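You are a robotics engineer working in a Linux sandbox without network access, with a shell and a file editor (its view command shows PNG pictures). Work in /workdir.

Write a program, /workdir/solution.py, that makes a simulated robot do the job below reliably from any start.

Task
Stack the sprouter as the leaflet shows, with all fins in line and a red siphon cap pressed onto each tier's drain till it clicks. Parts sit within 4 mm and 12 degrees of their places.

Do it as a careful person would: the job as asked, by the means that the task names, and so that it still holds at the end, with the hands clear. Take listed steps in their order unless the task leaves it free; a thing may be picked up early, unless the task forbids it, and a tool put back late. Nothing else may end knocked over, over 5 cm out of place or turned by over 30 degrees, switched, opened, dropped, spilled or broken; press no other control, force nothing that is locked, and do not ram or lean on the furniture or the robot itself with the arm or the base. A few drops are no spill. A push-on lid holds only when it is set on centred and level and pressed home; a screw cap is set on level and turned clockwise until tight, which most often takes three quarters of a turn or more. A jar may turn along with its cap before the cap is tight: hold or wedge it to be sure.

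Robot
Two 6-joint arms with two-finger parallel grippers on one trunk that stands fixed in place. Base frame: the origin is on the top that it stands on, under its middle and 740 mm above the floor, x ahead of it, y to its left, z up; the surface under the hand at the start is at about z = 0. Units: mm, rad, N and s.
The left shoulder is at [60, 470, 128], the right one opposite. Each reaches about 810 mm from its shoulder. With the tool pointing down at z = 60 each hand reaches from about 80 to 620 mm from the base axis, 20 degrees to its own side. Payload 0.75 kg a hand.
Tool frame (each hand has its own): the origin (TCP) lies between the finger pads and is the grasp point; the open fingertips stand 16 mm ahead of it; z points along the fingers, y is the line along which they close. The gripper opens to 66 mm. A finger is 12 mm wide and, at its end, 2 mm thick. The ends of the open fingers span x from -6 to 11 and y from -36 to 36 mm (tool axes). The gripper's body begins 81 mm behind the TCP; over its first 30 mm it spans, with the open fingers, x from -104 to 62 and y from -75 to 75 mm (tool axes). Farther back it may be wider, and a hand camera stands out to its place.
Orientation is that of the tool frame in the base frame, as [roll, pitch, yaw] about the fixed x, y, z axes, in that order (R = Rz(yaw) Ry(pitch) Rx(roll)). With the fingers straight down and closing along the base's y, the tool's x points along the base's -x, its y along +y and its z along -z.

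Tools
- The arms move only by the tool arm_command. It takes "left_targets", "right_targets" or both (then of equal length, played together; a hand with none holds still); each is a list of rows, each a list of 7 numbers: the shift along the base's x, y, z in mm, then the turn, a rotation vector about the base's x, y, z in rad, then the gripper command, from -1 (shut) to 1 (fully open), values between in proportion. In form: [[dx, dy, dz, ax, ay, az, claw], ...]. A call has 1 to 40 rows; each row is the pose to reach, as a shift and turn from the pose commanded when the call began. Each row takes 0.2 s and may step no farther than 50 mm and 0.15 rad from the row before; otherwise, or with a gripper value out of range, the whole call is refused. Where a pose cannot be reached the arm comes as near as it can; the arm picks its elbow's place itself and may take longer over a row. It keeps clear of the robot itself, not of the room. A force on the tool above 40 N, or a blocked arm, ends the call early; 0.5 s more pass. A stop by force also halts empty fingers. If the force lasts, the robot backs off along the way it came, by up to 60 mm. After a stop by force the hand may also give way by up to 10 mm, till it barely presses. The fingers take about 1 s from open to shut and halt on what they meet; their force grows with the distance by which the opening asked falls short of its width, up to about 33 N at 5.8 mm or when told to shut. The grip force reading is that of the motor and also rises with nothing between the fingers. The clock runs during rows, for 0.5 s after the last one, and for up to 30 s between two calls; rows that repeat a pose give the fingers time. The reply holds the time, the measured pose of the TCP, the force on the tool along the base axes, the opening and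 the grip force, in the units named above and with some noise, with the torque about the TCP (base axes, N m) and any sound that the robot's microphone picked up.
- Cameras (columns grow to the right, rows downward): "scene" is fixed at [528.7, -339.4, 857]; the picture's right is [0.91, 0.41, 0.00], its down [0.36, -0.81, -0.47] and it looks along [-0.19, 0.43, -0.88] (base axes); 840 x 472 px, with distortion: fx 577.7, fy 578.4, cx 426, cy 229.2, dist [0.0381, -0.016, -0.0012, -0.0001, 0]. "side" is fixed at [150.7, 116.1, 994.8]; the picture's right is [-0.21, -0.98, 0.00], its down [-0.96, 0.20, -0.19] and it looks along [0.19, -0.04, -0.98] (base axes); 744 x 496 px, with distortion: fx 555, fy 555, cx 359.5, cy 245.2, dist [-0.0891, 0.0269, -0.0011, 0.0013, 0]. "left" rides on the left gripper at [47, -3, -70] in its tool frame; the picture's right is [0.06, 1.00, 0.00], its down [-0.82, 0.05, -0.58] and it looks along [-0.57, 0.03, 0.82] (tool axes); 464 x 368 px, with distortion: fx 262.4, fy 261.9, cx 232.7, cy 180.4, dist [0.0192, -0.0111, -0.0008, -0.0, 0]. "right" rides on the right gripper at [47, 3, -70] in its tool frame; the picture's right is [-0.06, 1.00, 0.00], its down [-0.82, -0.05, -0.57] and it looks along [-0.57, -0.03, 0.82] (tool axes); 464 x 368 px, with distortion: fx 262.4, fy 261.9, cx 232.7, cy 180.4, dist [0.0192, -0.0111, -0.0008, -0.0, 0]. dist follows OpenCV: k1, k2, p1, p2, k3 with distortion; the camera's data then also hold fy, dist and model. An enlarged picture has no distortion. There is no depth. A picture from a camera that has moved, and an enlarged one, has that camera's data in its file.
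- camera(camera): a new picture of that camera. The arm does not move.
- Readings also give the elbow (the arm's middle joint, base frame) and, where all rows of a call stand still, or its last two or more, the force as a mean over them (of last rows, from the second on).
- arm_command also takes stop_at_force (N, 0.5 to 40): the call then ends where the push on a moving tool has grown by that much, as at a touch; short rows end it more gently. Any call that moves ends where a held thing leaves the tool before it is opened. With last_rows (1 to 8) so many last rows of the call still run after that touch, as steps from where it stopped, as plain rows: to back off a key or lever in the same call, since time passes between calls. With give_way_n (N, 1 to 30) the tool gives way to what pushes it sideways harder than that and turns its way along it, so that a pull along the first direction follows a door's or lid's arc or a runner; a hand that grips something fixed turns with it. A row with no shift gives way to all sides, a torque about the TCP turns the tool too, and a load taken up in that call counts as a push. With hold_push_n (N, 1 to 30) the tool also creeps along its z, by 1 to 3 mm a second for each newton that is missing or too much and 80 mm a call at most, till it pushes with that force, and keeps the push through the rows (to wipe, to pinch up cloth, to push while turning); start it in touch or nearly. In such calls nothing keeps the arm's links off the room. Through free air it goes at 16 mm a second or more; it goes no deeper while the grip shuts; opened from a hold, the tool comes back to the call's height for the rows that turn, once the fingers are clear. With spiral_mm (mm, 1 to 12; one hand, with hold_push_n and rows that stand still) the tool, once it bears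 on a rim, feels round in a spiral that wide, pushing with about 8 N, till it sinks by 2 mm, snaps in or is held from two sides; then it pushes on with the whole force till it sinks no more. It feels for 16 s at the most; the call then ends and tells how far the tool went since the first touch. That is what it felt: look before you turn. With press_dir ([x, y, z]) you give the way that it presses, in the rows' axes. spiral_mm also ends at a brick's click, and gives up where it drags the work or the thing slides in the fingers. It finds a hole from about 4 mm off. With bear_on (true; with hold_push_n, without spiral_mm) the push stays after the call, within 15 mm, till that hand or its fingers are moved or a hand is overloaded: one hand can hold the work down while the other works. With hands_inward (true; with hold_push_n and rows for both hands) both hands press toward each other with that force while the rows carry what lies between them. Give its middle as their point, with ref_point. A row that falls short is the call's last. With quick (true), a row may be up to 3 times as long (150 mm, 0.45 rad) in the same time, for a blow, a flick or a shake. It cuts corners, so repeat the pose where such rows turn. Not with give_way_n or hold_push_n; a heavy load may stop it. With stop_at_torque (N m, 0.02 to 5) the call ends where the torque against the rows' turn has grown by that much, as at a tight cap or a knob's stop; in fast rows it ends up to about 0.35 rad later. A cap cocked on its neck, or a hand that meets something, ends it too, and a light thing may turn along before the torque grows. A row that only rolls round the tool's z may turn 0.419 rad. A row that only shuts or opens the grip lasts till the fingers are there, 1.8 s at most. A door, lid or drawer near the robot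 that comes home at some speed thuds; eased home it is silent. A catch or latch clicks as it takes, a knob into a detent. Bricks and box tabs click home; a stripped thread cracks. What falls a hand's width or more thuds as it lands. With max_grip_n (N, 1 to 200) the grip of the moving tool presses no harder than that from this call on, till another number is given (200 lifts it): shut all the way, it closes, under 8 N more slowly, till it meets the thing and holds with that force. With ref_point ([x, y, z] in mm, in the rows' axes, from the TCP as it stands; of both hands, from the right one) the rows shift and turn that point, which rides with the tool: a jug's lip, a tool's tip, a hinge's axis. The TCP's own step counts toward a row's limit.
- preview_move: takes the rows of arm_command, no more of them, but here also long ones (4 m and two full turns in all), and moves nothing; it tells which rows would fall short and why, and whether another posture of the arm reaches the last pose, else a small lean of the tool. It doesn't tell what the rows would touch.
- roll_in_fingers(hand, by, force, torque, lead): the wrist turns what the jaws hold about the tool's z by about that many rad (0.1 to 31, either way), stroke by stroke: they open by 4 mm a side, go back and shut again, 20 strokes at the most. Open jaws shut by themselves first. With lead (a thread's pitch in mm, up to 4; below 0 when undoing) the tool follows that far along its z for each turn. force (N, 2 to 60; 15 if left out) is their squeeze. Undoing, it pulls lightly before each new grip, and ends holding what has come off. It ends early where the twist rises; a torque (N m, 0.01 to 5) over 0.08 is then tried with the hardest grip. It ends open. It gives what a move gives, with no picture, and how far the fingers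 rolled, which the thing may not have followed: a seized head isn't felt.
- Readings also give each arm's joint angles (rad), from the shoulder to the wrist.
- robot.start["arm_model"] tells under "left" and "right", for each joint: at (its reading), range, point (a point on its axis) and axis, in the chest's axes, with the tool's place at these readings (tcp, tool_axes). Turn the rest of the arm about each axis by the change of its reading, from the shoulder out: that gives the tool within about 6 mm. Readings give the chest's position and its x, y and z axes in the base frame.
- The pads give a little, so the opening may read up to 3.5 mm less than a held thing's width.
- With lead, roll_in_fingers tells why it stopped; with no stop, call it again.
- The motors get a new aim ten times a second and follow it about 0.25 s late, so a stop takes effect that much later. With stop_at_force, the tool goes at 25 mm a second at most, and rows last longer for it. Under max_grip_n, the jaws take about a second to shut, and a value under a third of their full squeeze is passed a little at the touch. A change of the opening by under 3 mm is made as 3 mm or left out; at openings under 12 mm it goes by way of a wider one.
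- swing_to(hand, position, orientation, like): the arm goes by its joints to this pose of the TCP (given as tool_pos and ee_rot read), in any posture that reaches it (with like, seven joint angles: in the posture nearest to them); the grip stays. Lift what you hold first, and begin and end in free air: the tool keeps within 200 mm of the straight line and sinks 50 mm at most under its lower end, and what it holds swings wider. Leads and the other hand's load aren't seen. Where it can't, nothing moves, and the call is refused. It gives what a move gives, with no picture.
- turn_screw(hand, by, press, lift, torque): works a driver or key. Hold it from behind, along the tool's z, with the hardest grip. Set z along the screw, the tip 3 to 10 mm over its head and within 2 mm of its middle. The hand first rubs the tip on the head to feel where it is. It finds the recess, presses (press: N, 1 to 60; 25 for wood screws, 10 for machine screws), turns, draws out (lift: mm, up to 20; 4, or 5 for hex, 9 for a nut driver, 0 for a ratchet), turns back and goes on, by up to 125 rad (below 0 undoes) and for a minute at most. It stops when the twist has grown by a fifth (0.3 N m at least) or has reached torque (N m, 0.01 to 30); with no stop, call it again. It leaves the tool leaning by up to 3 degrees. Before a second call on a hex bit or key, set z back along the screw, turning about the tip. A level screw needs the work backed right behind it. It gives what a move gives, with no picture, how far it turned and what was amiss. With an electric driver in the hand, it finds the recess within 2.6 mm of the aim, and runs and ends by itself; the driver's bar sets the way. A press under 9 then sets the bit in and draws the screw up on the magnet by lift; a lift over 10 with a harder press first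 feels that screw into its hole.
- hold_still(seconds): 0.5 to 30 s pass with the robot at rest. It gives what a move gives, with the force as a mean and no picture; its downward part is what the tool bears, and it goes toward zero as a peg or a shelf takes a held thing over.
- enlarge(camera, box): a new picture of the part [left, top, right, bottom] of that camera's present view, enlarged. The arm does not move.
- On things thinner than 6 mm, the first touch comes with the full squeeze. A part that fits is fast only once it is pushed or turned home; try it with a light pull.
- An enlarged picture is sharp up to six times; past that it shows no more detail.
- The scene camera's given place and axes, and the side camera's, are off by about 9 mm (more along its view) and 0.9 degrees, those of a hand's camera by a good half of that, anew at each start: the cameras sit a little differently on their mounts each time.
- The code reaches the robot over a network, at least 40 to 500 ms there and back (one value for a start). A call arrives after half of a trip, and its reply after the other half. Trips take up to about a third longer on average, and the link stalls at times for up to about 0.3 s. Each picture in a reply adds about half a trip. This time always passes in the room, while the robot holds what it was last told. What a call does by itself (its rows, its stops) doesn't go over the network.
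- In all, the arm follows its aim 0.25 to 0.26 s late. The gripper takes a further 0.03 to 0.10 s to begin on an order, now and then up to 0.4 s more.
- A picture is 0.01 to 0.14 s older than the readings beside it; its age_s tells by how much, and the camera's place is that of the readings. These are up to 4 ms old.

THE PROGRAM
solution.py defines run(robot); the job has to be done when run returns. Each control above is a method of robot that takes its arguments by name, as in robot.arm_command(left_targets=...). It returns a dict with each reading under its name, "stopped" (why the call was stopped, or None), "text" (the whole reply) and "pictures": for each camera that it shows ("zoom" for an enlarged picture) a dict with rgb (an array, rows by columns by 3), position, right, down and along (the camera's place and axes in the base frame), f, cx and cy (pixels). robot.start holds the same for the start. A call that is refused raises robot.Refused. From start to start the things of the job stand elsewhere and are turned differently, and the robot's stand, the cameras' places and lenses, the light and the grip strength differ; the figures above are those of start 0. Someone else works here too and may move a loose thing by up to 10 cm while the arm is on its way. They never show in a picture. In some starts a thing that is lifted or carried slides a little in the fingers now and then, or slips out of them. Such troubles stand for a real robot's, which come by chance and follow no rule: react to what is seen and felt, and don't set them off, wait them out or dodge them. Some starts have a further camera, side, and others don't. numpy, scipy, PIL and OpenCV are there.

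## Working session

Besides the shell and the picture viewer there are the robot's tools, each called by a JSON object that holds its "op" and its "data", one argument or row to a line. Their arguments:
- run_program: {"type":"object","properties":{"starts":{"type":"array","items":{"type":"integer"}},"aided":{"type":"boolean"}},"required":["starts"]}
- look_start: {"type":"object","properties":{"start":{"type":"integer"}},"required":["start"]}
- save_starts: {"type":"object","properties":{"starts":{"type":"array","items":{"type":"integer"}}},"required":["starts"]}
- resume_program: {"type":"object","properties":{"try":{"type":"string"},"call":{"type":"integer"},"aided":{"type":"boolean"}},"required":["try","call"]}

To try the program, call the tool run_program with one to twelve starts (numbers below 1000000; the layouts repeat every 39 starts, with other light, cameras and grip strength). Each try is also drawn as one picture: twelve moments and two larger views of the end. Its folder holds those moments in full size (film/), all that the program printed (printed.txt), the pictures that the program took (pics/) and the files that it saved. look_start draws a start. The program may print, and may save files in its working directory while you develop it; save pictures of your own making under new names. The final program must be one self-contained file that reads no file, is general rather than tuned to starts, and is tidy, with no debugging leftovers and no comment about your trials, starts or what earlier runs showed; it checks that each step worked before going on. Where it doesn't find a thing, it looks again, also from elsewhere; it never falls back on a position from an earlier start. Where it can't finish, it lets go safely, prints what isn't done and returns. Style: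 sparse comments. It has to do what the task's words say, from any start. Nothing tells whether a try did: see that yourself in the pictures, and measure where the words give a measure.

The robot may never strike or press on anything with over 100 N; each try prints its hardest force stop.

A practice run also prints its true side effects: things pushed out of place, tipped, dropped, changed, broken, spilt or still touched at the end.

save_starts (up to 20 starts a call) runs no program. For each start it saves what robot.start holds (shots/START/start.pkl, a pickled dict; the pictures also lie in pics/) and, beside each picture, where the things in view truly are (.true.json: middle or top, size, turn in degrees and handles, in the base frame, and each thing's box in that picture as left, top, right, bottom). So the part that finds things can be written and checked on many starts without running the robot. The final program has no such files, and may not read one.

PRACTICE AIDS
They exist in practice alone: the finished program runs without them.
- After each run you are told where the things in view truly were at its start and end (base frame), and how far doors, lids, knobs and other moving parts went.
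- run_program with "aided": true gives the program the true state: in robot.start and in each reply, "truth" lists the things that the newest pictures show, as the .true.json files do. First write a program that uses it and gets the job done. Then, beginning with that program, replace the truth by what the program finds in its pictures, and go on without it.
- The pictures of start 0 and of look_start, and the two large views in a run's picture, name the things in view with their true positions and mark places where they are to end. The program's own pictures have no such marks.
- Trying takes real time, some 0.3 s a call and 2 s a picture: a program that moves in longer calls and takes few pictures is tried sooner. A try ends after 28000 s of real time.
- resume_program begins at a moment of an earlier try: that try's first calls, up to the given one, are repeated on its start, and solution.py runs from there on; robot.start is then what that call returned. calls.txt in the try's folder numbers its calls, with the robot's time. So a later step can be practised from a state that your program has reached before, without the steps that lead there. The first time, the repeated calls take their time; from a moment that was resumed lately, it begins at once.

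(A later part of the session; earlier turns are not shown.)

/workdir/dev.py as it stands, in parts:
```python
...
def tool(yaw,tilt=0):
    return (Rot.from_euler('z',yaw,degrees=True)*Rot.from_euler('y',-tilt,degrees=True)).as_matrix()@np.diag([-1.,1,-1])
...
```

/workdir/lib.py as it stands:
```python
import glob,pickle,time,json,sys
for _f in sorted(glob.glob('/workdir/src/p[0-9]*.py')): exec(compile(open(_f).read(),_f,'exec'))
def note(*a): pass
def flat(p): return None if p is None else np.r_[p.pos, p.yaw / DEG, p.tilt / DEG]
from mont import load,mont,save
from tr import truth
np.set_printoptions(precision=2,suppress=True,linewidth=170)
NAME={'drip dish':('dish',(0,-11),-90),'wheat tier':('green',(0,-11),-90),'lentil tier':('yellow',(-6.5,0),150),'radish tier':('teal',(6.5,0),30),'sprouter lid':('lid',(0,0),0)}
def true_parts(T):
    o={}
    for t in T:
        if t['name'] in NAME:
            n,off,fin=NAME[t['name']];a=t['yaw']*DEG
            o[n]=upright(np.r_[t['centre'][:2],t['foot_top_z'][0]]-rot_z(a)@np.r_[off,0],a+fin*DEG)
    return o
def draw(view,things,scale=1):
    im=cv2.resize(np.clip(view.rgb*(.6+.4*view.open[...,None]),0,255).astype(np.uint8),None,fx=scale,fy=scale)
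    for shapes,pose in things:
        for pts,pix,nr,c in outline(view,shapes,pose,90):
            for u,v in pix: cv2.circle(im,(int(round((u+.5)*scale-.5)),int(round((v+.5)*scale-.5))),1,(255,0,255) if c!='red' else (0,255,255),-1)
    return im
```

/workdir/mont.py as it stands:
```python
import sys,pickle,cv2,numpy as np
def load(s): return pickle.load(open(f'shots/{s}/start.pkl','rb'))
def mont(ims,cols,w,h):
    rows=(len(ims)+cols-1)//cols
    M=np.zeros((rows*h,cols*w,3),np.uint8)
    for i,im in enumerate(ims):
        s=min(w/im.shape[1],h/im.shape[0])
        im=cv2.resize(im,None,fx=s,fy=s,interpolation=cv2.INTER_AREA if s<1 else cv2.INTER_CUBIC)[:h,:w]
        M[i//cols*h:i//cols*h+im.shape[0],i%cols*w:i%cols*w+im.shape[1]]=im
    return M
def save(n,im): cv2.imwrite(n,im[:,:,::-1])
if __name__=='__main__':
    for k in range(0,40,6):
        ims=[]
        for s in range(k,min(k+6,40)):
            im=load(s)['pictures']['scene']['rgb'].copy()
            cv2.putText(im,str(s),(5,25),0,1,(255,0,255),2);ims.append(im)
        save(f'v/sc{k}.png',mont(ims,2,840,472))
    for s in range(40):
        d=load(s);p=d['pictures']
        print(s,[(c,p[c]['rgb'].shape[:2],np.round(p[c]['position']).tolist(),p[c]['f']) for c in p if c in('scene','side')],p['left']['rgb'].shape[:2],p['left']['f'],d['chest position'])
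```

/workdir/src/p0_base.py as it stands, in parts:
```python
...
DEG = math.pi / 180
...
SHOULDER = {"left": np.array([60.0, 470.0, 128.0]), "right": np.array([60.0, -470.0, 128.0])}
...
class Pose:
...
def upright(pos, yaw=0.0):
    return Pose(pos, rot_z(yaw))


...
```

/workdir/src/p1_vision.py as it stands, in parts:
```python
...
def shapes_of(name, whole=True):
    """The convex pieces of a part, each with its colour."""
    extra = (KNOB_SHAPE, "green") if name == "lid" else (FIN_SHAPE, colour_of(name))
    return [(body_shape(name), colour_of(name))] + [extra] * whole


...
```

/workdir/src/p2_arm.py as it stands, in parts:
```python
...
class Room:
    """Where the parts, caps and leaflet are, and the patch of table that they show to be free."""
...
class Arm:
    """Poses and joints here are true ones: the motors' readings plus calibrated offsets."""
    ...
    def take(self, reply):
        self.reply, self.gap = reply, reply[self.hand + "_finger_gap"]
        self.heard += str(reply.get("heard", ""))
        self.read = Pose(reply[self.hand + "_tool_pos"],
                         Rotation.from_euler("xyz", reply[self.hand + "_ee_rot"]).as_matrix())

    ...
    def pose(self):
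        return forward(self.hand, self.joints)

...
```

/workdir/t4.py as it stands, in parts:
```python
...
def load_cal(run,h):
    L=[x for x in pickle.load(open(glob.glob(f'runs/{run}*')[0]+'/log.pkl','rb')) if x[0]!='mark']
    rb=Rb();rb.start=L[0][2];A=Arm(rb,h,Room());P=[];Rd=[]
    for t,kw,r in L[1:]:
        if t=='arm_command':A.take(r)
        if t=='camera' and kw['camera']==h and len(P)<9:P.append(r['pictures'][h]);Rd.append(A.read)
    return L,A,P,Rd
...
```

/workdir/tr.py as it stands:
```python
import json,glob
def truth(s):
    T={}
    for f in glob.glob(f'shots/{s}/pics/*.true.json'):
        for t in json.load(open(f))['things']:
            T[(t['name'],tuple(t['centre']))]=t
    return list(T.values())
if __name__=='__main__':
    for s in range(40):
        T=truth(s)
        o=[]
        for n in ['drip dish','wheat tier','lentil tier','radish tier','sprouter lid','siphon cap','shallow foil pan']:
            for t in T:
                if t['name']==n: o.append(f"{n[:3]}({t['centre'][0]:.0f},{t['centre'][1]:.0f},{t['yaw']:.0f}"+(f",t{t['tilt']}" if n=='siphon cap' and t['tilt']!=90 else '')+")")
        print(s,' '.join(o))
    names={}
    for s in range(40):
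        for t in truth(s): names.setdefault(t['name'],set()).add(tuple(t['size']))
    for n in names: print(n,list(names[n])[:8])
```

```bash
cd /workdir; cat >> src/devwrap.py <<'E'
_view_of = Arm.view_of
def view_of(self, picture):
    v = _view_of(self, picture); picture['view'] = (v.pose.pos, v.pose.rot, self.gap, v.tool.pos, v.tool.rot); return v
Arm.view_of = view_of
E
cat > rv.py <<'E'
# replay helpers: calibrated views from a run's log
from lib import *
class Rb: pass
def log(run): return [x for x in pickle.load(open(sorted(glob.glob(f'runs/{run}*'))[0]+'/log.pkl','rb'))]
class Run:
    def __init__(s,run):
        A=log(run);s.name=run;s.L=[x for x in A if x[0]!='mark'];rb=Rb();rb.start=s.L[0][2];s.arms={h:Arm(rb,h,Room()) for h in SHOULDER};s.cal=set()
        for t,kw,r in A:
            if t=='mark' and kw['tag']=='spy':
                a=s.arms[kw['hand']];a.offsets=kw['offsets'];a.mount=Pose(*kw['mount']);a.given_mount=Pose(*kw['given']);s.cal.add(kw['hand'])
        s.notes=open(sorted(glob.glob(f'runs/{run}*'))[0]+'/notes.txt').read().split('\n')
    def view(s,n):
        while not s.L[n][2].get('pictures'):n-=1
        t,kw,r=s.L[n];a=s.arms[kw['camera']]
        k=n
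        while kw['camera']+'_finger_gap' not in s.L[k][2]:k-=1
        a.take(s.L[k][2]);v=a.view_of(next(iter(r['pictures'].values())));v.hand=kw['camera'];return v
    def truth(s,n,word):
        for k in [*range(n,0,-1),*range(n,len(s.L))]:
            T=[t for t in s.L[k][2].get('truth') or [] if word in t['name']]
            if T:return T
    def find(s,word):
        import re
        for l in s.notes:
            if word in l: yield int(l[1:l.index(']')]),[float(x) for x in re.findall(r'-?\d+\.?\d*',l[l.index(word)+len(word):])]
E
cat > q4.py <<'E'
from rv import *
R=Run('016_start0');ims=[]
for n,v in list(R.find('inspect yellow'))+list(R.find('inspect lid'))[:2]:
    if n in (313,316,323,506,520,824,851,404,367):
        V=R.view(n);name='lid' if n>800 else 'yellow'
        p=upright([v[0],v[1],round(v[2]/68)*68],v[3]*DEG)
        im=draw(V,[(shapes_of(name),p)]);cv2.putText(im,str(n),(3,14),0,.5,(255,0,255),1);ims.append(im)
save('v/a.png',mont(ims,3,464,374))
E
python3 q4.py
```

```text
(no output)
```

View /workdir/v/a.png

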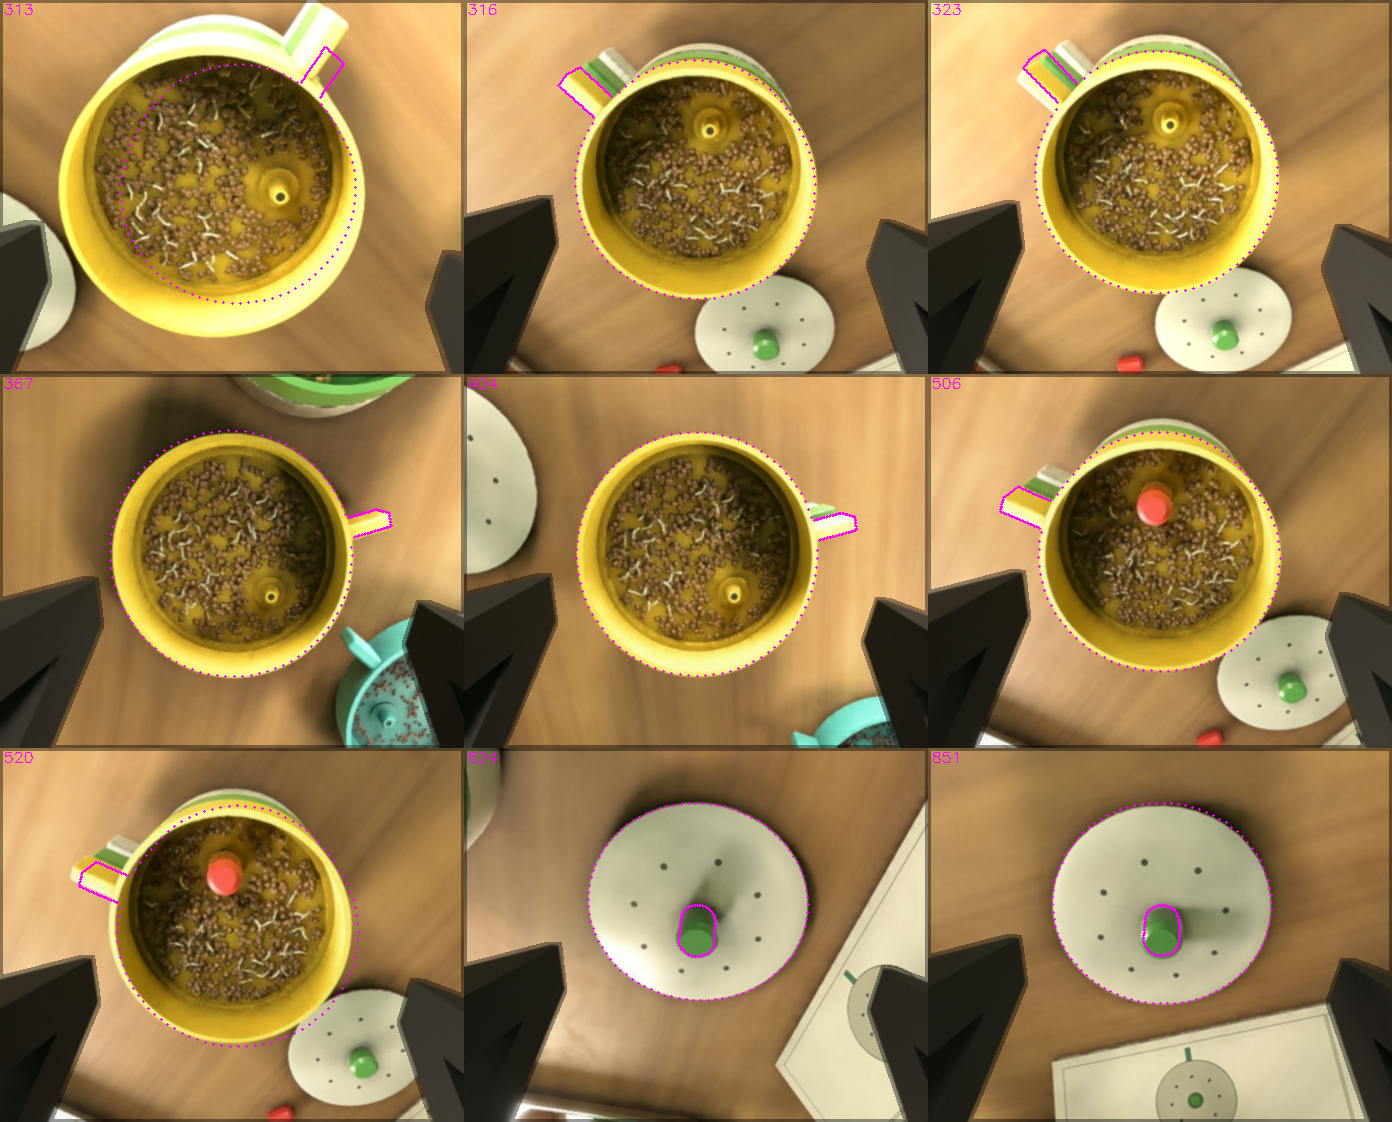

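```bash
cd /workdir && wc -l src/*.py && cat build.sh && cat src/p0_base.py src/p1_vision.py
```

```text
   51 src/devwrap.py
  174 src/p0_base.py
  388 src/p1_vision.py
  366 src/p2_arm.py
  129 src/p3_calib.py
  161 src/p4_plan.py
  178 src/p5_scout.py
  236 src/p6_job.py
 1683 total
#!/bin/bash
# build.sh            final program
# build.sh dev [x.py] with logging (and an experiment's run)
cd /workdir
if [ "$1" = dev ]; then cat src/p[0-9]*.py $2 src/devwrap.py > solution.py; else cat src/p[0-9]*.py | grep -v '#D$' > solution.py; fi
python3 -m py_compile solution.py && wc -l solution.py
"""Stacks the sprouter: dish, green tier, cap, yellow tier, cap, teal tier, cap, lid.

Lengths are in mm and angles in rad. The arms and cameras are first calibrated on the
parts themselves; every pose after that is measured again just before it is used.
"""
import collections
import contextlib
import copy
import functools
import itertools
import math

import cv2
import numpy as np
from scipy.spatial import ConvexHull
from scipy.spatial.transform import Rotation

DEG = math.pi / 180
UP = np.array([0.0, 0.0, 1.0])

# A part's frame has its origin under its axis and x toward the fin.
TIERS = ("green", "yellow", "teal")
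PARTS = ("dish", *TIERS, "lid")
RADIUS, WALL_RADIUS, FOOT_RADIUS, FOOT = 64.0, 62.5, 58.5, 7.0
HEIGHT = {"dish": 40.0, "green": 42.0, "yellow": 42.0, "teal": 42.0, "lid": 10.0}
FIN_END, FIN_HALF, FIN_LOW, FIN_HIGH = 86.0, 3.8, 15.0, 39.3
DRAIN_ANGLE = {"green": 180 * DEG, "yellow": -60 * DEG, "teal": 60 * DEG}
DRAIN_OFFSET, DRAIN_TOP, DRAIN_SEAT, TIER_FLOOR = 31.0, 18.0, 7.5, 4.0
KNOB_RADIUS, KNOB_TOP, VENT_RING = 10.0, 34.0, 38.0
# A cap's frame has its origin in its middle and z toward the closed end.
CAP_RADIUS, CAP_HALF = 9.0, 12.5
# The leaflet's frame has its origin in the middle of its front foot and x toward its back.
LEAFLET_HALF, LEAFLET_TOP, LEAFLET_LEAN = 210.0, 264.0, 30 * DEG

WORK_MIDDLE, WORK_HALF = np.array([340.0, 130.0, 0.0]), (300, 430)
SHOULDER = {"left": np.array([60.0, 470.0, 128.0]), "right": np.array([60.0, -470.0, 128.0])}
UPPER_ARM, FOREARM, HAND, ELBOW_SET = 305.94, 300.0, 199.8, 0.1974
FULL_GAP, TIP, TIP_MIDDLE = 66.0, 16.7, 3.3


class Trouble(Exception):
    """A step went wrong in a way that a new attempt may mend."""


def rot_x(a):
    c, s = math.cos(a), math.sin(a)
    return np.array([[1, 0, 0], [0, c, -s], [0, s, c]])


def rot_y(a):
    c, s = math.cos(a), math.sin(a)
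    return np.array([[c, 0, s], [0, 1, 0], [-s, 0, c]])


def rot_z(a):
    c, s = math.cos(a), math.sin(a)
    return np.array([[c, -s, 0], [s, c, 0], [0, 0, 1]])


def turn(vector):
    return cv2.Rodrigues(np.array(vector, float))[0]


def turn_vector(rot):
    return Rotation.from_matrix(rot).as_rotvec()


def norm(v):
    return np.linalg.norm(v, axis=-1)


def unit(v):
    return v / (norm(v)[..., None] + 1e-12)


def wrap(angle, period=2 * math.pi):
    return (angle + period / 2) % period - period / 2


def bearing(v):
    return math.atan2(v[1], v[0])


def ray(angle):
    return np.array([math.cos(angle), math.sin(angle), 0.0])


def circle(radius, z, count=72):
    a = np.arange(count) * 2 * math.pi / count
    return np.c_[radius * np.cos(a), radius * np.sin(a), np.full(count, z)]


def grid(*ranges):
    return np.array(list(itertools.product(*ranges)), float)


class Pose:
    def __init__(self, pos=(0, 0, 0), rot=np.eye(3)):
        self.pos, self.rot = np.array(pos, float), np.array(rot, float)

    def __matmul__(self, other):
        return Pose(self.apply(other.pos), self.rot @ other.rot)

    def apply(self, points):
        return np.asarray(points) @ self.rot.T + self.pos

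    def local(self, points):
        return (np.asarray(points) - self.pos) @ self.rot

    def inverse(self):
        return Pose(-self.pos @ self.rot, self.rot.T)

    def shifted(self, shift):
        return Pose(self.pos + shift, self.rot)

    def nudged(self, six):
        return Pose(self.pos + six[:3], turn(six[3:]) @ self.rot)

    @property
    def yaw(self):
        return bearing(self.rot[:, 0])

    @property
    def axis(self):
        return self.rot[:, 2]

    @property
    def tilt(self):
        return math.acos(np.clip(self.rot[2, 2], -1, 1))


def upright(pos, yaw=0.0):
    return Pose(pos, rot_z(yaw))


def tool_down(yaw, lean=0.0):
    """Tool pointing down with its camera looking toward yaw, its tip leaning that way."""
    return rot_z(yaw) @ rot_y(-lean) @ np.diag([-1.0, 1.0, -1.0])


def links(hand, q):
    """Tool pose, elbow and wrist for six joint angles."""
    waist = rot_z(q[0])
    elbow = SHOULDER[hand] + waist @ rot_y(q[1] + ELBOW_SET)[:, 2] * UPPER_ARM
    forearm = waist @ rot_y(q[1] + q[2])
    wrist = elbow + forearm[:, 2] * FOREARM
    rot = forearm @ rot_z(q[3]) @ rot_y(q[4]) @ rot_z(q[5])
    return Pose(wrist + rot[:, 2] * HAND, rot), elbow, wrist


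def forward(hand, q):
    return links(hand, q)[0]


def inverse(hand, pose):
    """Joint angles with the elbow up; out of reach, those of the stretched arm."""
    w = pose.pos - pose.axis * HAND - SHOULDER[hand]
    d = min(max(math.hypot(*w), 20.0), UPPER_ARM + FOREARM - 1e-6)
    waist, line = math.atan2(w[1], w[0]), math.atan2(math.hypot(w[0], w[1]), w[2])
    upper = line - math.acos((UPPER_ARM ** 2 + d * d - FOREARM ** 2) / (2 * UPPER_ARM * d))
    fore = line + math.acos((FOREARM ** 2 + d * d - UPPER_ARM ** 2) / (2 * FOREARM * d))
    m = (rot_z(waist) @ rot_y(fore)).T @ pose.rot
    return np.array([waist, upper - ELBOW_SET, fore - upper + ELBOW_SET, math.atan2(m[1, 2], m[0, 2]),
                     math.acos(min(max(m[2, 2], -1), 1)), math.atan2(m[2, 1], -m[2, 0])])


def finger_section(side, gap, back):
    """The four corners of a finger, this far behind its tip, in the tool frame."""
    return grid((TIP_MIDDLE + 5 + 0.22 * back, TIP_MIDDLE - 5 - 0.323 * back),
                side * (gap / 2 + np.array([0.081 * back, 1.8 + 0.373 * back])), [TIP - back])


def finger_shape(side, gap, length):
    return np.r_[finger_section(side, gap, 0), finger_section(side, gap, length)]
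# ---------------------------------------------------------------- pictures

def ramp(x, low, high):
    return np.clip((x - low) / (high - low), 0, 1)


def tint(rgb):
    """Log colour ratios and a little brightness: nearly blind to shadows."""
    log = np.log(rgb + 8)
    return np.stack([log[..., 0] - log[..., 1], log[..., 1] - log[..., 2], 0.3 * log.mean(-1)], -1)


def likeness(colour, rgb):
    t = tint(rgb)
    a, b, light = t[..., 0], t[..., 1], rgb.max(-1)
    if colour == "yellow":
        return ramp(b - 1.3 * a, 0.22, 0.42) * ramp(a, -0.18, -0.06) * ramp(b, 0.3, 0.5)
    if colour == "green":
        return ramp(-a, 0.04, 0.16) * ramp(b + 0.55 * a, 0.0, 0.14)
    if colour == "teal":
        return ramp(-a, 0.1, 0.25) * ramp(-b - 0.55 * a, -0.1, 0.02)
    if colour == "red":
        return ramp(a - b, 0.12, 0.42) * ramp(a, 0.3, 0.55)
    if colour == "white":
        return ramp(-np.abs(a - 0.03), -0.2, -0.12) * ramp(-b, -0.4, -0.26) * ramp(light, 70, 110)
    return ramp(-light, -125, -85) * ramp(-np.hypot(a, b), -0.65, -0.4)


class View:
    """A picture, its camera's pose and the pixels that the fingers hide."""

    def __init__(self, picture, pose):
        self.pose = pose
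        self.rgb = cv2.GaussianBlur(picture["rgb"].astype(np.float32), (0, 0), 0.7)
        self.focal = np.array([picture["f"], picture.get("fy", picture["f"])])
        self.centre = np.array([picture["cx"], picture["cy"]])
        self.dist = picture.get("dist")
        self.open = np.zeros(self.rgb.shape[:2], np.float32)
        self.open[3:-3, 3:-3] = 1

    def project(self, points, pose=None):
        p = (pose or self.pose).local(points)
        depth = np.maximum(p[..., 2], 1.0)
        x, y = np.clip(p[..., 0] / depth, -20, 20), np.clip(p[..., 1] / depth, -20, 20)
        if self.dist is not None:
            k1, k2, p1, p2 = self.dist[:4]
            r2 = np.minimum(x * x + y * y, 1.6)
            gain = 1 + k1 * r2 + k2 * r2 * r2
            x, y = (x * gain + 2 * p1 * x * y + p2 * (r2 + 2 * x * x),
                    y * gain + 2 * p2 * x * y + p1 * (r2 + 2 * y * y))
        return np.stack([x, y], -1) * self.focal + self.centre

    def onto_level(self, pixel, z):
        """The point at height z that shows at this pixel."""
        aim = np.array(pixel, float)
        for _ in range(3):
            way = self.pose.rot @ np.r_[(aim - self.centre) / self.focal, 1]
            aim += pixel - self.project(self.pose.pos + 500 * way)
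        return self.pose.pos + way * (z - self.pose.pos[2]) / min(way[2], -1e-3)

    def scale(self, point):
        """Pixels per mm at this point."""
        return self.focal[0] / max(self.pose.local(point)[2], 1.0)

    def sample(self, pixels, image=None):
        image = self.rgb if image is None else image
        flat = pixels.reshape(-1, 2).astype(np.float32)
        padded = np.resize(flat, (len(flat) // 1024 + 1, 1024, 2))
        values = cv2.remap(image, padded, None, cv2.INTER_LINEAR).reshape(-1, *image.shape[2:])
        return values[:len(flat)].reshape(pixels.shape[:-1] + image.shape[2:])

    def shows(self, pixels):
        return self.sample(pixels, self.open) > 0.99

    def cover(self, points):
        mask = np.zeros(self.open.shape, np.uint8)
        cv2.fillConvexPoly(mask, cv2.convexHull(np.round(self.project(points)).astype(np.int32)), 1)
        return mask

    def hide(self, points, margin=3):
        self.open[cv2.dilate(self.cover(points), np.ones((2 * margin + 1,) * 2, np.uint8)) > 0] = 0


def given_pose(picture):
    u, _, v = np.linalg.svd(np.c_[picture["right"], picture["down"], picture["along"]])
    return Pose(picture["position"], u @ v)
< truncated lines 307-325 >
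... 2.7, CAP_HALF, 36)]
CAP_SHAPE = np.r_[circle(CAP_RADIUS - 0.2, -CAP_HALF, 36), CAP_HEAD]


def shapes_of(name, whole=True):
    """The convex pieces of a part, each with its colour."""
    extra = (KNOB_SHAPE, "green") if name == "lid" else (FIN_SHAPE, colour_of(name))
    return [(body_shape(name), colour_of(name))] + [extra] * whole


def cap_shapes(pose):
    """A standing cap's side mirrors the table, so only its upper end is matched."""
    if abs(pose.axis[2]) < 0.7:
        return [(CAP_SHAPE, "red")]
    return [(CAP_HEAD if pose.axis[2] > 0 else circle(CAP_RADIUS - 0.2, -CAP_HALF, 36), "red")]


def silhouette(view, shape, pose, count):
    """Evenly spaced points of a convex shape's outline, their pixels and outward normals."""
    flat = view.project(pose.apply(shape))
    order = cv2.convexHull(flat.astype(np.float32), returnPoints=False)[:, 0]
    after = np.roll(order, -1)
    sides = flat[after] - flat[order]
    run = np.r_[0, np.cumsum(norm(sides))]
    at = (np.arange(count) + 0.5) * run[-1] / count
    k = np.clip(np.searchsorted(run, at) - 1, 0, len(order) - 1)
    share = ((at - run[k]) / (run[k + 1] - run[k] + 1e-9))[:, None]
    points = shape[order[k]] * (1 - share) + shape[after[k]] * share
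    return points, view.project(pose.apply(points)), unit(sides[k][:, ::-1] * [1, -1])


def outline(view, shapes, pose, count):
    """The visible outline of a thing: (points, pixels, normals, colour) for each piece."""
    hulls = [cv2.convexHull(view.project(pose.apply(shape)).astype(np.float32)) for shape, _ in shapes]
    pieces = []
    for i, (shape, colour) in enumerate(shapes):
        points, pixels, normals = silhouette(view, shape, pose, count)
        keep = view.shows(pixels)
        for hull, (_, other) in zip(hulls[:i] + hulls[i + 1:], shapes[:i] + shapes[i + 1:]):
            if i == 0 or other == colour:
                keep &= [cv2.pointPolygonTest(hull, (float(u), float(v)), True) < -2 for u, v in pixels]
        pieces.append((points[keep], pixels[keep], normals[keep], colour))
    return pieces


def find_edges(view, pixels, normals, colour, reach):
    """Where along each normal the colour ends, and whether there is such an edge."""
    steps = np.arange(-round(reach) - 3, round(reach) + 3.1, 0.5)
    along = pixels[:, None] + steps[None, :, None] * normals[:, None]
    rgb = view.sample(along)
    t, like = tint(rgb), likeness(colour, rgb)
    contrast = norm(t[:, 8:-4] - t[:, 4:-8])
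    inside, outside = np.maximum(like[:, 1:-11], like[:, 3:-9]), like[:, 10:-2]
    score = np.minimum(contrast, 0.25 + 0.25 * contrast) * (0.15 + inside) * (1.2 - 0.8 * outside)
    score *= view.shows(along[:, 6:-6])
    best = score.argmax(1)
    rows = np.arange(len(best))
    step = rgb[rows, best + 10] - rgb[rows, best + 2]
    slope = np.maximum(((rgb[:, 2:] - rgb[:, :-2]) * step[:, None]).sum(2), 0) ** 2
    slope *= np.abs(np.arange(slope.shape[1]) - (best + 5)[:, None]) <= 3
    shift = (slope * steps[1:-1]).sum(1) / (slope.sum(1) + 1e-9)
    found = (score[rows, best] > 0.025) & (best > 0) & (best < score.shape[1] - 1)
    return pixels + shift[:, None] * normals, found


class Edges:
    """Edge pixels that were matched to points on a thing's outline."""

    def __init__(self, view, shapes, pose, reach, count=120):
        rows, self.sought, self.full = [np.zeros((0, 7))], 0, count
        for points, pixels, normals, colour in outline(view, shapes, pose, count):
            if len(points):
                edge, found = find_edges(view, pixels, normals, colour, reach)
                rows.append(np.c_[points, edge, normals][found])
                self.sought += len(points)
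        self.view, self.rows = view, np.vstack(rows)

    def misfit(self, pose, camera=None):
        pixels = self.view.project(pose.apply(self.rows[:, :3]), camera)
        return ((pixels - self.rows[:, 3:5]) * self.rows[:, 5:]).sum(1)

    def agreement(self, pose, camera=None, within=1.0):
        """The share of the visible outline that lies on an edge."""
        if self.sought < 0.15 * self.full:
            return 0.0
        return (np.abs(self.misfit(pose, camera)) < within).sum() / self.sought


def solve(misfit, spread, softness, start=None):
    """Robust least squares in pixels, each unknown held to zero by its spread."""
    spread = np.maximum(spread, 1e-6)
    x = np.zeros(len(spread)) if start is None else start / spread
    for _ in range(6):
        r = misfit(x * spread)
        jac = np.array([(misfit((x + 1e-3 * e) * spread) - r) * 1e3 for e in np.eye(len(x))]).T
        weighted = jac.T / (1 + (r / softness) ** 2) / max(softness, 0.6) ** 2
        step = np.linalg.solve(weighted @ jac + np.eye(len(x)), -weighted @ r - x)
        x += step
        if np.abs(step).max() < 2e-3:
            break
    return x * spread


def fit_pose(view, shapes, guess, spread, reach):
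    """Refines a pose on edges up to reach mm away; spread says how far it may shift and turn."""
    scale, x = view.scale(guess.pos), np.zeros(6)
    reach = max(4.0, reach * scale)
    for pixels in (reach, reach, max(reach / 2, 3), max(reach / 4, 2), max(reach / 8, 2), max(reach / 12, 2)):
        edges = Edges(view, shapes, guess.nudged(x), pixels)
        if len(edges.rows) < 12:
            return guess, 0.0
        x = solve(lambda y: edges.misfit(guess.nudged(y)), spread, 0.2 * pixels, x)
    return guess.nudged(x), edges.agreement(guess.nudged(x), within=max(1.0, 0.3 * scale))


# ---------------------------------------------------------------- finding things

def body_scores(view, name, centres):
    """How well a part's body would match the picture at each of these places."""
    colour, top = colour_of(name), HEIGHT[name]
    low = 7.5 if name == "lid" else 3.0
    spokes = circle(1, 0, 32)
    facing = (view.pose.pos - centres) @ spokes.T > RADIUS
    rim = centres[:, None] + RADIUS * spokes + np.where(facing, low, top)[..., None] * UP
    pixels = view.project(rim)
    outward = unit(view.project(rim + spokes) - pixels)
    span = np.maximum(3.5 * view.focal[0] / norm(rim - view.pose.pos), 2.0)[..., None] * outward
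    inner, outer = view.sample(pixels - span), view.sample(pixels + span)
    seen = view.shows(pixels - span) & view.shows(pixels + span)
    match = (ramp(norm(tint(inner) - tint(outer)), 0.03, 0.16) * likeness(colour, inner)
             * (1 - 0.5 * likeness(colour, outer)))
    score = (match * seen).sum(1) / np.maximum(seen.sum(1), 20)
    if colour == "white":
        middle = view.project(centres[:, None] + np.r_[circle(5, 26, 4), [[0, 0, 30]]])
        knob = likeness("green", view.sample(middle)).max(1)
        plate = likeness("white", view.sample(view.project(centres[:, None] + circle(50, top, 8)))).mean(1)
        score *= (0.3 + 0.7 * (knob if name == "lid" else 1 - knob)) * (0.4 + 0.6 * plate)
    return score


def find_body(view, name, middle, half_size, z=0.0):
    """The best place for a part within a box, refined on its edges, and how well it fits."""
    centres = grid(*(np.arange(m - h, m + h + 1, 3.0) for m, h in zip(middle[:2], half_size)), [z])
    probes = view.project(centres[:, None] + circle(WALL_RADIUS - 1, HEIGHT[name], 6))
    centres = centres[(likeness(colour_of(name), view.sample(probes)) > 0.3).sum(1) >= 2]
    if not len(centres):
        return None, 0.0
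    scores = np.concatenate([body_scores(view, name, c) for c in np.array_split(centres, len(centres) // 4000 + 1)])
    if scores.max() < 0.3:
        return None, 0.0
    guess = upright(centres[scores.argmax()])
    pose, agreement = fit_pose(view, shapes_of(name, False), guess, [5, 5, 3, 0.01, 0.01, 0], 5)
    return pose, min(agreement, 1.6 * scores.max())


def find_fin(view, name, pose):
    """The pose turned about its axis so that the fin matches best, and how well."""
    colour, shapes = colour_of(name), shapes_of(name)
    span = max(1.5, 1.5 * view.scale(pose.pos))
    body = cv2.dilate(view.cover(pose.apply(shapes[0][0])), np.ones((5, 5), np.uint8)).astype(np.float32)
    scores = []
    for yaw in np.arange(0, 360, 1.5) * DEG:
        _, pixels, normals = silhouette(view, FIN_SHAPE, pose @ upright([0, 0, 0], yaw), 40)
        seen = view.shows(pixels) & (view.sample(pixels, body) < 0.01)
        inner, outer = view.sample(pixels - span * normals), view.sample(pixels + span * normals)
        match = (ramp(norm(tint(inner) - tint(outer)), 0.03, 0.16) * likeness(colour, inner)
                 * (1 - 0.5 * likeness(colour, outer)))
        scores.append((match * seen).sum() / max(seen.sum(), 12))
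    return pose @ upright([0, 0, 0], np.argmax(scores) * 1.5 * DEG), max(scores)


def find_vents(view, pose):
    """The lid's pose turned so that its ring of eight vents matches."""
    angles = np.arange(-22, 23) * DEG
    rings = [pose.apply(circle(VENT_RING, HEIGHT["lid"], 8) @ rot_z(a).T) for a in angles]
    light = view.sample(view.project(np.array(rings))).sum(-1)
    return pose @ upright([0, 0, 0], angles[(light / np.median(light + 1, 0)).sum(1).argmin()])


def find_bore(view, near):
    """The middle of the drain's dark bore on the level of near, or None."""
    places = near + grid(*[np.arange(-6, 6.01, 0.2)] * 2, [0])
    light = np.log(view.rgb.sum(-1) + 20)
    ring, disc = (view.project(places[:, None] + circle(radius, 0, 12)) for radius in (2.9, 1.5))
    score = np.sort(view.sample(ring, light), 1)[:, 2] - np.sort(view.sample(disc, light), 1)[:, -2]
    score *= view.shows(disc).all(1)
    if score.max() < 0.2:
        return None
    weights = np.maximum(score - 0.7 * score.max(), 0) * (norm(places - places[score.argmax()]) < 2)
    return np.average(places, 0, weights)


def find_leaflet(views):
    """The pose of the standing leaflet that suits all views best, and how well it does."""
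    width, length = LEAFLET_HALF, LEAFLET_TOP / math.cos(LEAFLET_LEAN)
    across, along = np.linspace(25 - width, width - 25, 8), np.linspace(25, length - 25, 6)
    border = np.r_[grid([0], across, [0, length]), grid([0], [-width, width], along)] @ rot_y(LEAFLET_LEAN).T
    inward = np.r_[grid([0], 0 * across, [1, -1]), grid([0], [1, -1], 0 * along)] @ rot_y(LEAFLET_LEAN).T
    images = [np.dstack([tint(view.rgb), likeness("white", view.rgb)]).astype(np.float32) for view in views]

    def score(places, yaw, span):
        match, seen = 0, 0
        for view, image in zip(views, images):
            pixels = [view.project(places[:, None] + (border + s * inward) @ rot_z(yaw).T) for s in (span, -span)]
            inner, outer = (view.sample(p, image) for p in pixels)
            shown = view.shows(pixels[0]) & view.shows(pixels[1])
            contrast = ramp(norm((inner - outer)[..., :3]), 0.03, 0.16)
            match = match + shown * contrast * inner[..., 3] * (1 - 0.7 * outer[..., 3])
            seen = seen + shown
        return (match / (seen + 0.5)).mean(1)

    pose, fit = upright(WORK_MIDDLE + [260, 0, 0]), 0.0
    for pitch, reach, turns in ((8, (130, 280), np.arange(-15, 16, 3)), (2, (12, 20), np.arange(-3, 3.1, 0.75))):
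        places = pose.pos + grid(*(np.arange(-r, r + 1, pitch * k) for r, k in zip(reach, (1, 1.5))), [0])
        yaws = pose.yaw + turns * DEG
        scores = np.array([score(places, yaw, 2 + 0.7 * pitch) for yaw in yaws])
        turned, placed = np.unravel_index(scores.argmax(), scores.shape)
        pose, fit = upright(places[placed], yaws[turned]), scores.max()
    return pose, fit


def red_spots(view, z=CAP_RADIUS):
    """Places at this height where a red blob of a cap's size shows, the reddest first."""
    mask = ((likeness("red", view.rgb) > 0.5) & (view.open > 0)).astype(np.uint8)
    mask = cv2.morphologyEx(mask, cv2.MORPH_CLOSE, np.ones((3, 3), np.uint8))
    spots = []
    for contour in cv2.findContours(mask, cv2.RETR_EXTERNAL, cv2.CHAIN_APPROX_SIMPLE)[0]:
        moments = cv2.moments(cv2.convexHull(contour))
        if moments["m00"] < 12:
            continue
        pixel = np.array([moments["m10"], moments["m01"]]) / moments["m00"]
        spot = view.onto_level(pixel, z)
        slant = view.pose.local(spot)[2] / norm(spot - view.pose.pos)
        area = moments["m00"] * slant / view.scale(spot) ** 2
        t = tint(view.sample(pixel + grid((-1, 0, 1), (-1, 0, 1)) * math.sqrt(moments["m00"]) / 4))
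        redness = np.percentile(t[:, 0] - t[:, 1], 75)
        if 130 < area < 720 and redness > 0.4:
            spots.append((redness, spot))
    return [spot for _, spot in sorted(spots, key=lambda s: -s[0])]


def lying_cap(pos, heading):
    """A cap on its side with its closed end toward heading; its x points down."""
    return Pose(pos, rot_z(heading) @ rot_y(math.pi / 2))


def fit_cap(view, spot):
    """Tries a cap standing and lying in all directions at a red spot; the best pose and its fit."""
    floor, scale = spot[2] - CAP_RADIUS, view.scale(spot)
    standing = Pose([*view.onto_level(view.project(spot), floor + 18)[:2], floor + CAP_HALF])
    best = (math.inf, None, 0.0)
    for guess in [standing] + [lying_cap(spot, heading * 30 * DEG) for heading in range(12)]:
        pose, agreement = fit_pose(view, cap_shapes(guess), guess, [4, 4, 0, 0, 0, 0.4], 4)
        edges = Edges(view, cap_shapes(pose), pose, max(3.0, 2 * scale))
        misses = np.minimum(np.abs(edges.misfit(pose)) / scale, 1.0)
        cost = (misses.sum() + edges.sought - len(misses)) / max(edges.sought, 1)
        if agreement > 0 and cost < best[0]:
            best = (cost, pose, agreement)
    _, pose, agreement = best
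    if pose and pose.axis[2] > 0.7:
        middle, rim = (np.median(view.sample(view.project(pose.apply(circle(r, CAP_HALF))))[:, 0]) for r in (2.5, 6.8))
        note("      end", middle / rim)  #D
        if middle < 0.75 * rim:
            pose = Pose(pose.pos, rot_x(math.pi))
    return pose, agreement


def fit_fingers(pictures, mount):
    """Edges of the open fingers, which stand still while the background changes."""
    view = View(dict(pictures[0], rgb=np.percentile([p["rgb"] for p in pictures], 75, axis=0)), mount)
    shapes = [(finger_shape(side, FULL_GAP, 80), "dark") for side in (-1, 1)]
    points, _, normals = (np.vstack(c) for c in zip(*(silhouette(view, s, Pose(), 900) for s, _ in shapes)))
    tips = points[:, 2] > TIP - 22
    shifts = grid(range(-8, 9, 2), range(-8, 9, 2), range(-18, 19, 3)) @ mount.rot.T
    pixels = view.project(points[tips] - shifts[:, None])
    light = np.log(view.rgb.mean(-1) + 8)
    step = view.sample(pixels + 4 * normals[tips], light) - view.sample(pixels - 4 * normals[tips], light)
    view.pose = mount.shifted(shifts[step.sum(1).argmax()])
    for reach in (6, 4, 2):
        edges = Edges(view, shapes, Pose(), reach, 900)
        edges.rows = edges.rows[edges.rows[:, 2] > TIP - 22]
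        view.pose = view.pose.nudged(solve(lambda x: edges.misfit(Pose(), view.pose.nudged(x)),
                                           [5] * 3 + [0.002] * 3, 0.2 * reach))
    return edges
```

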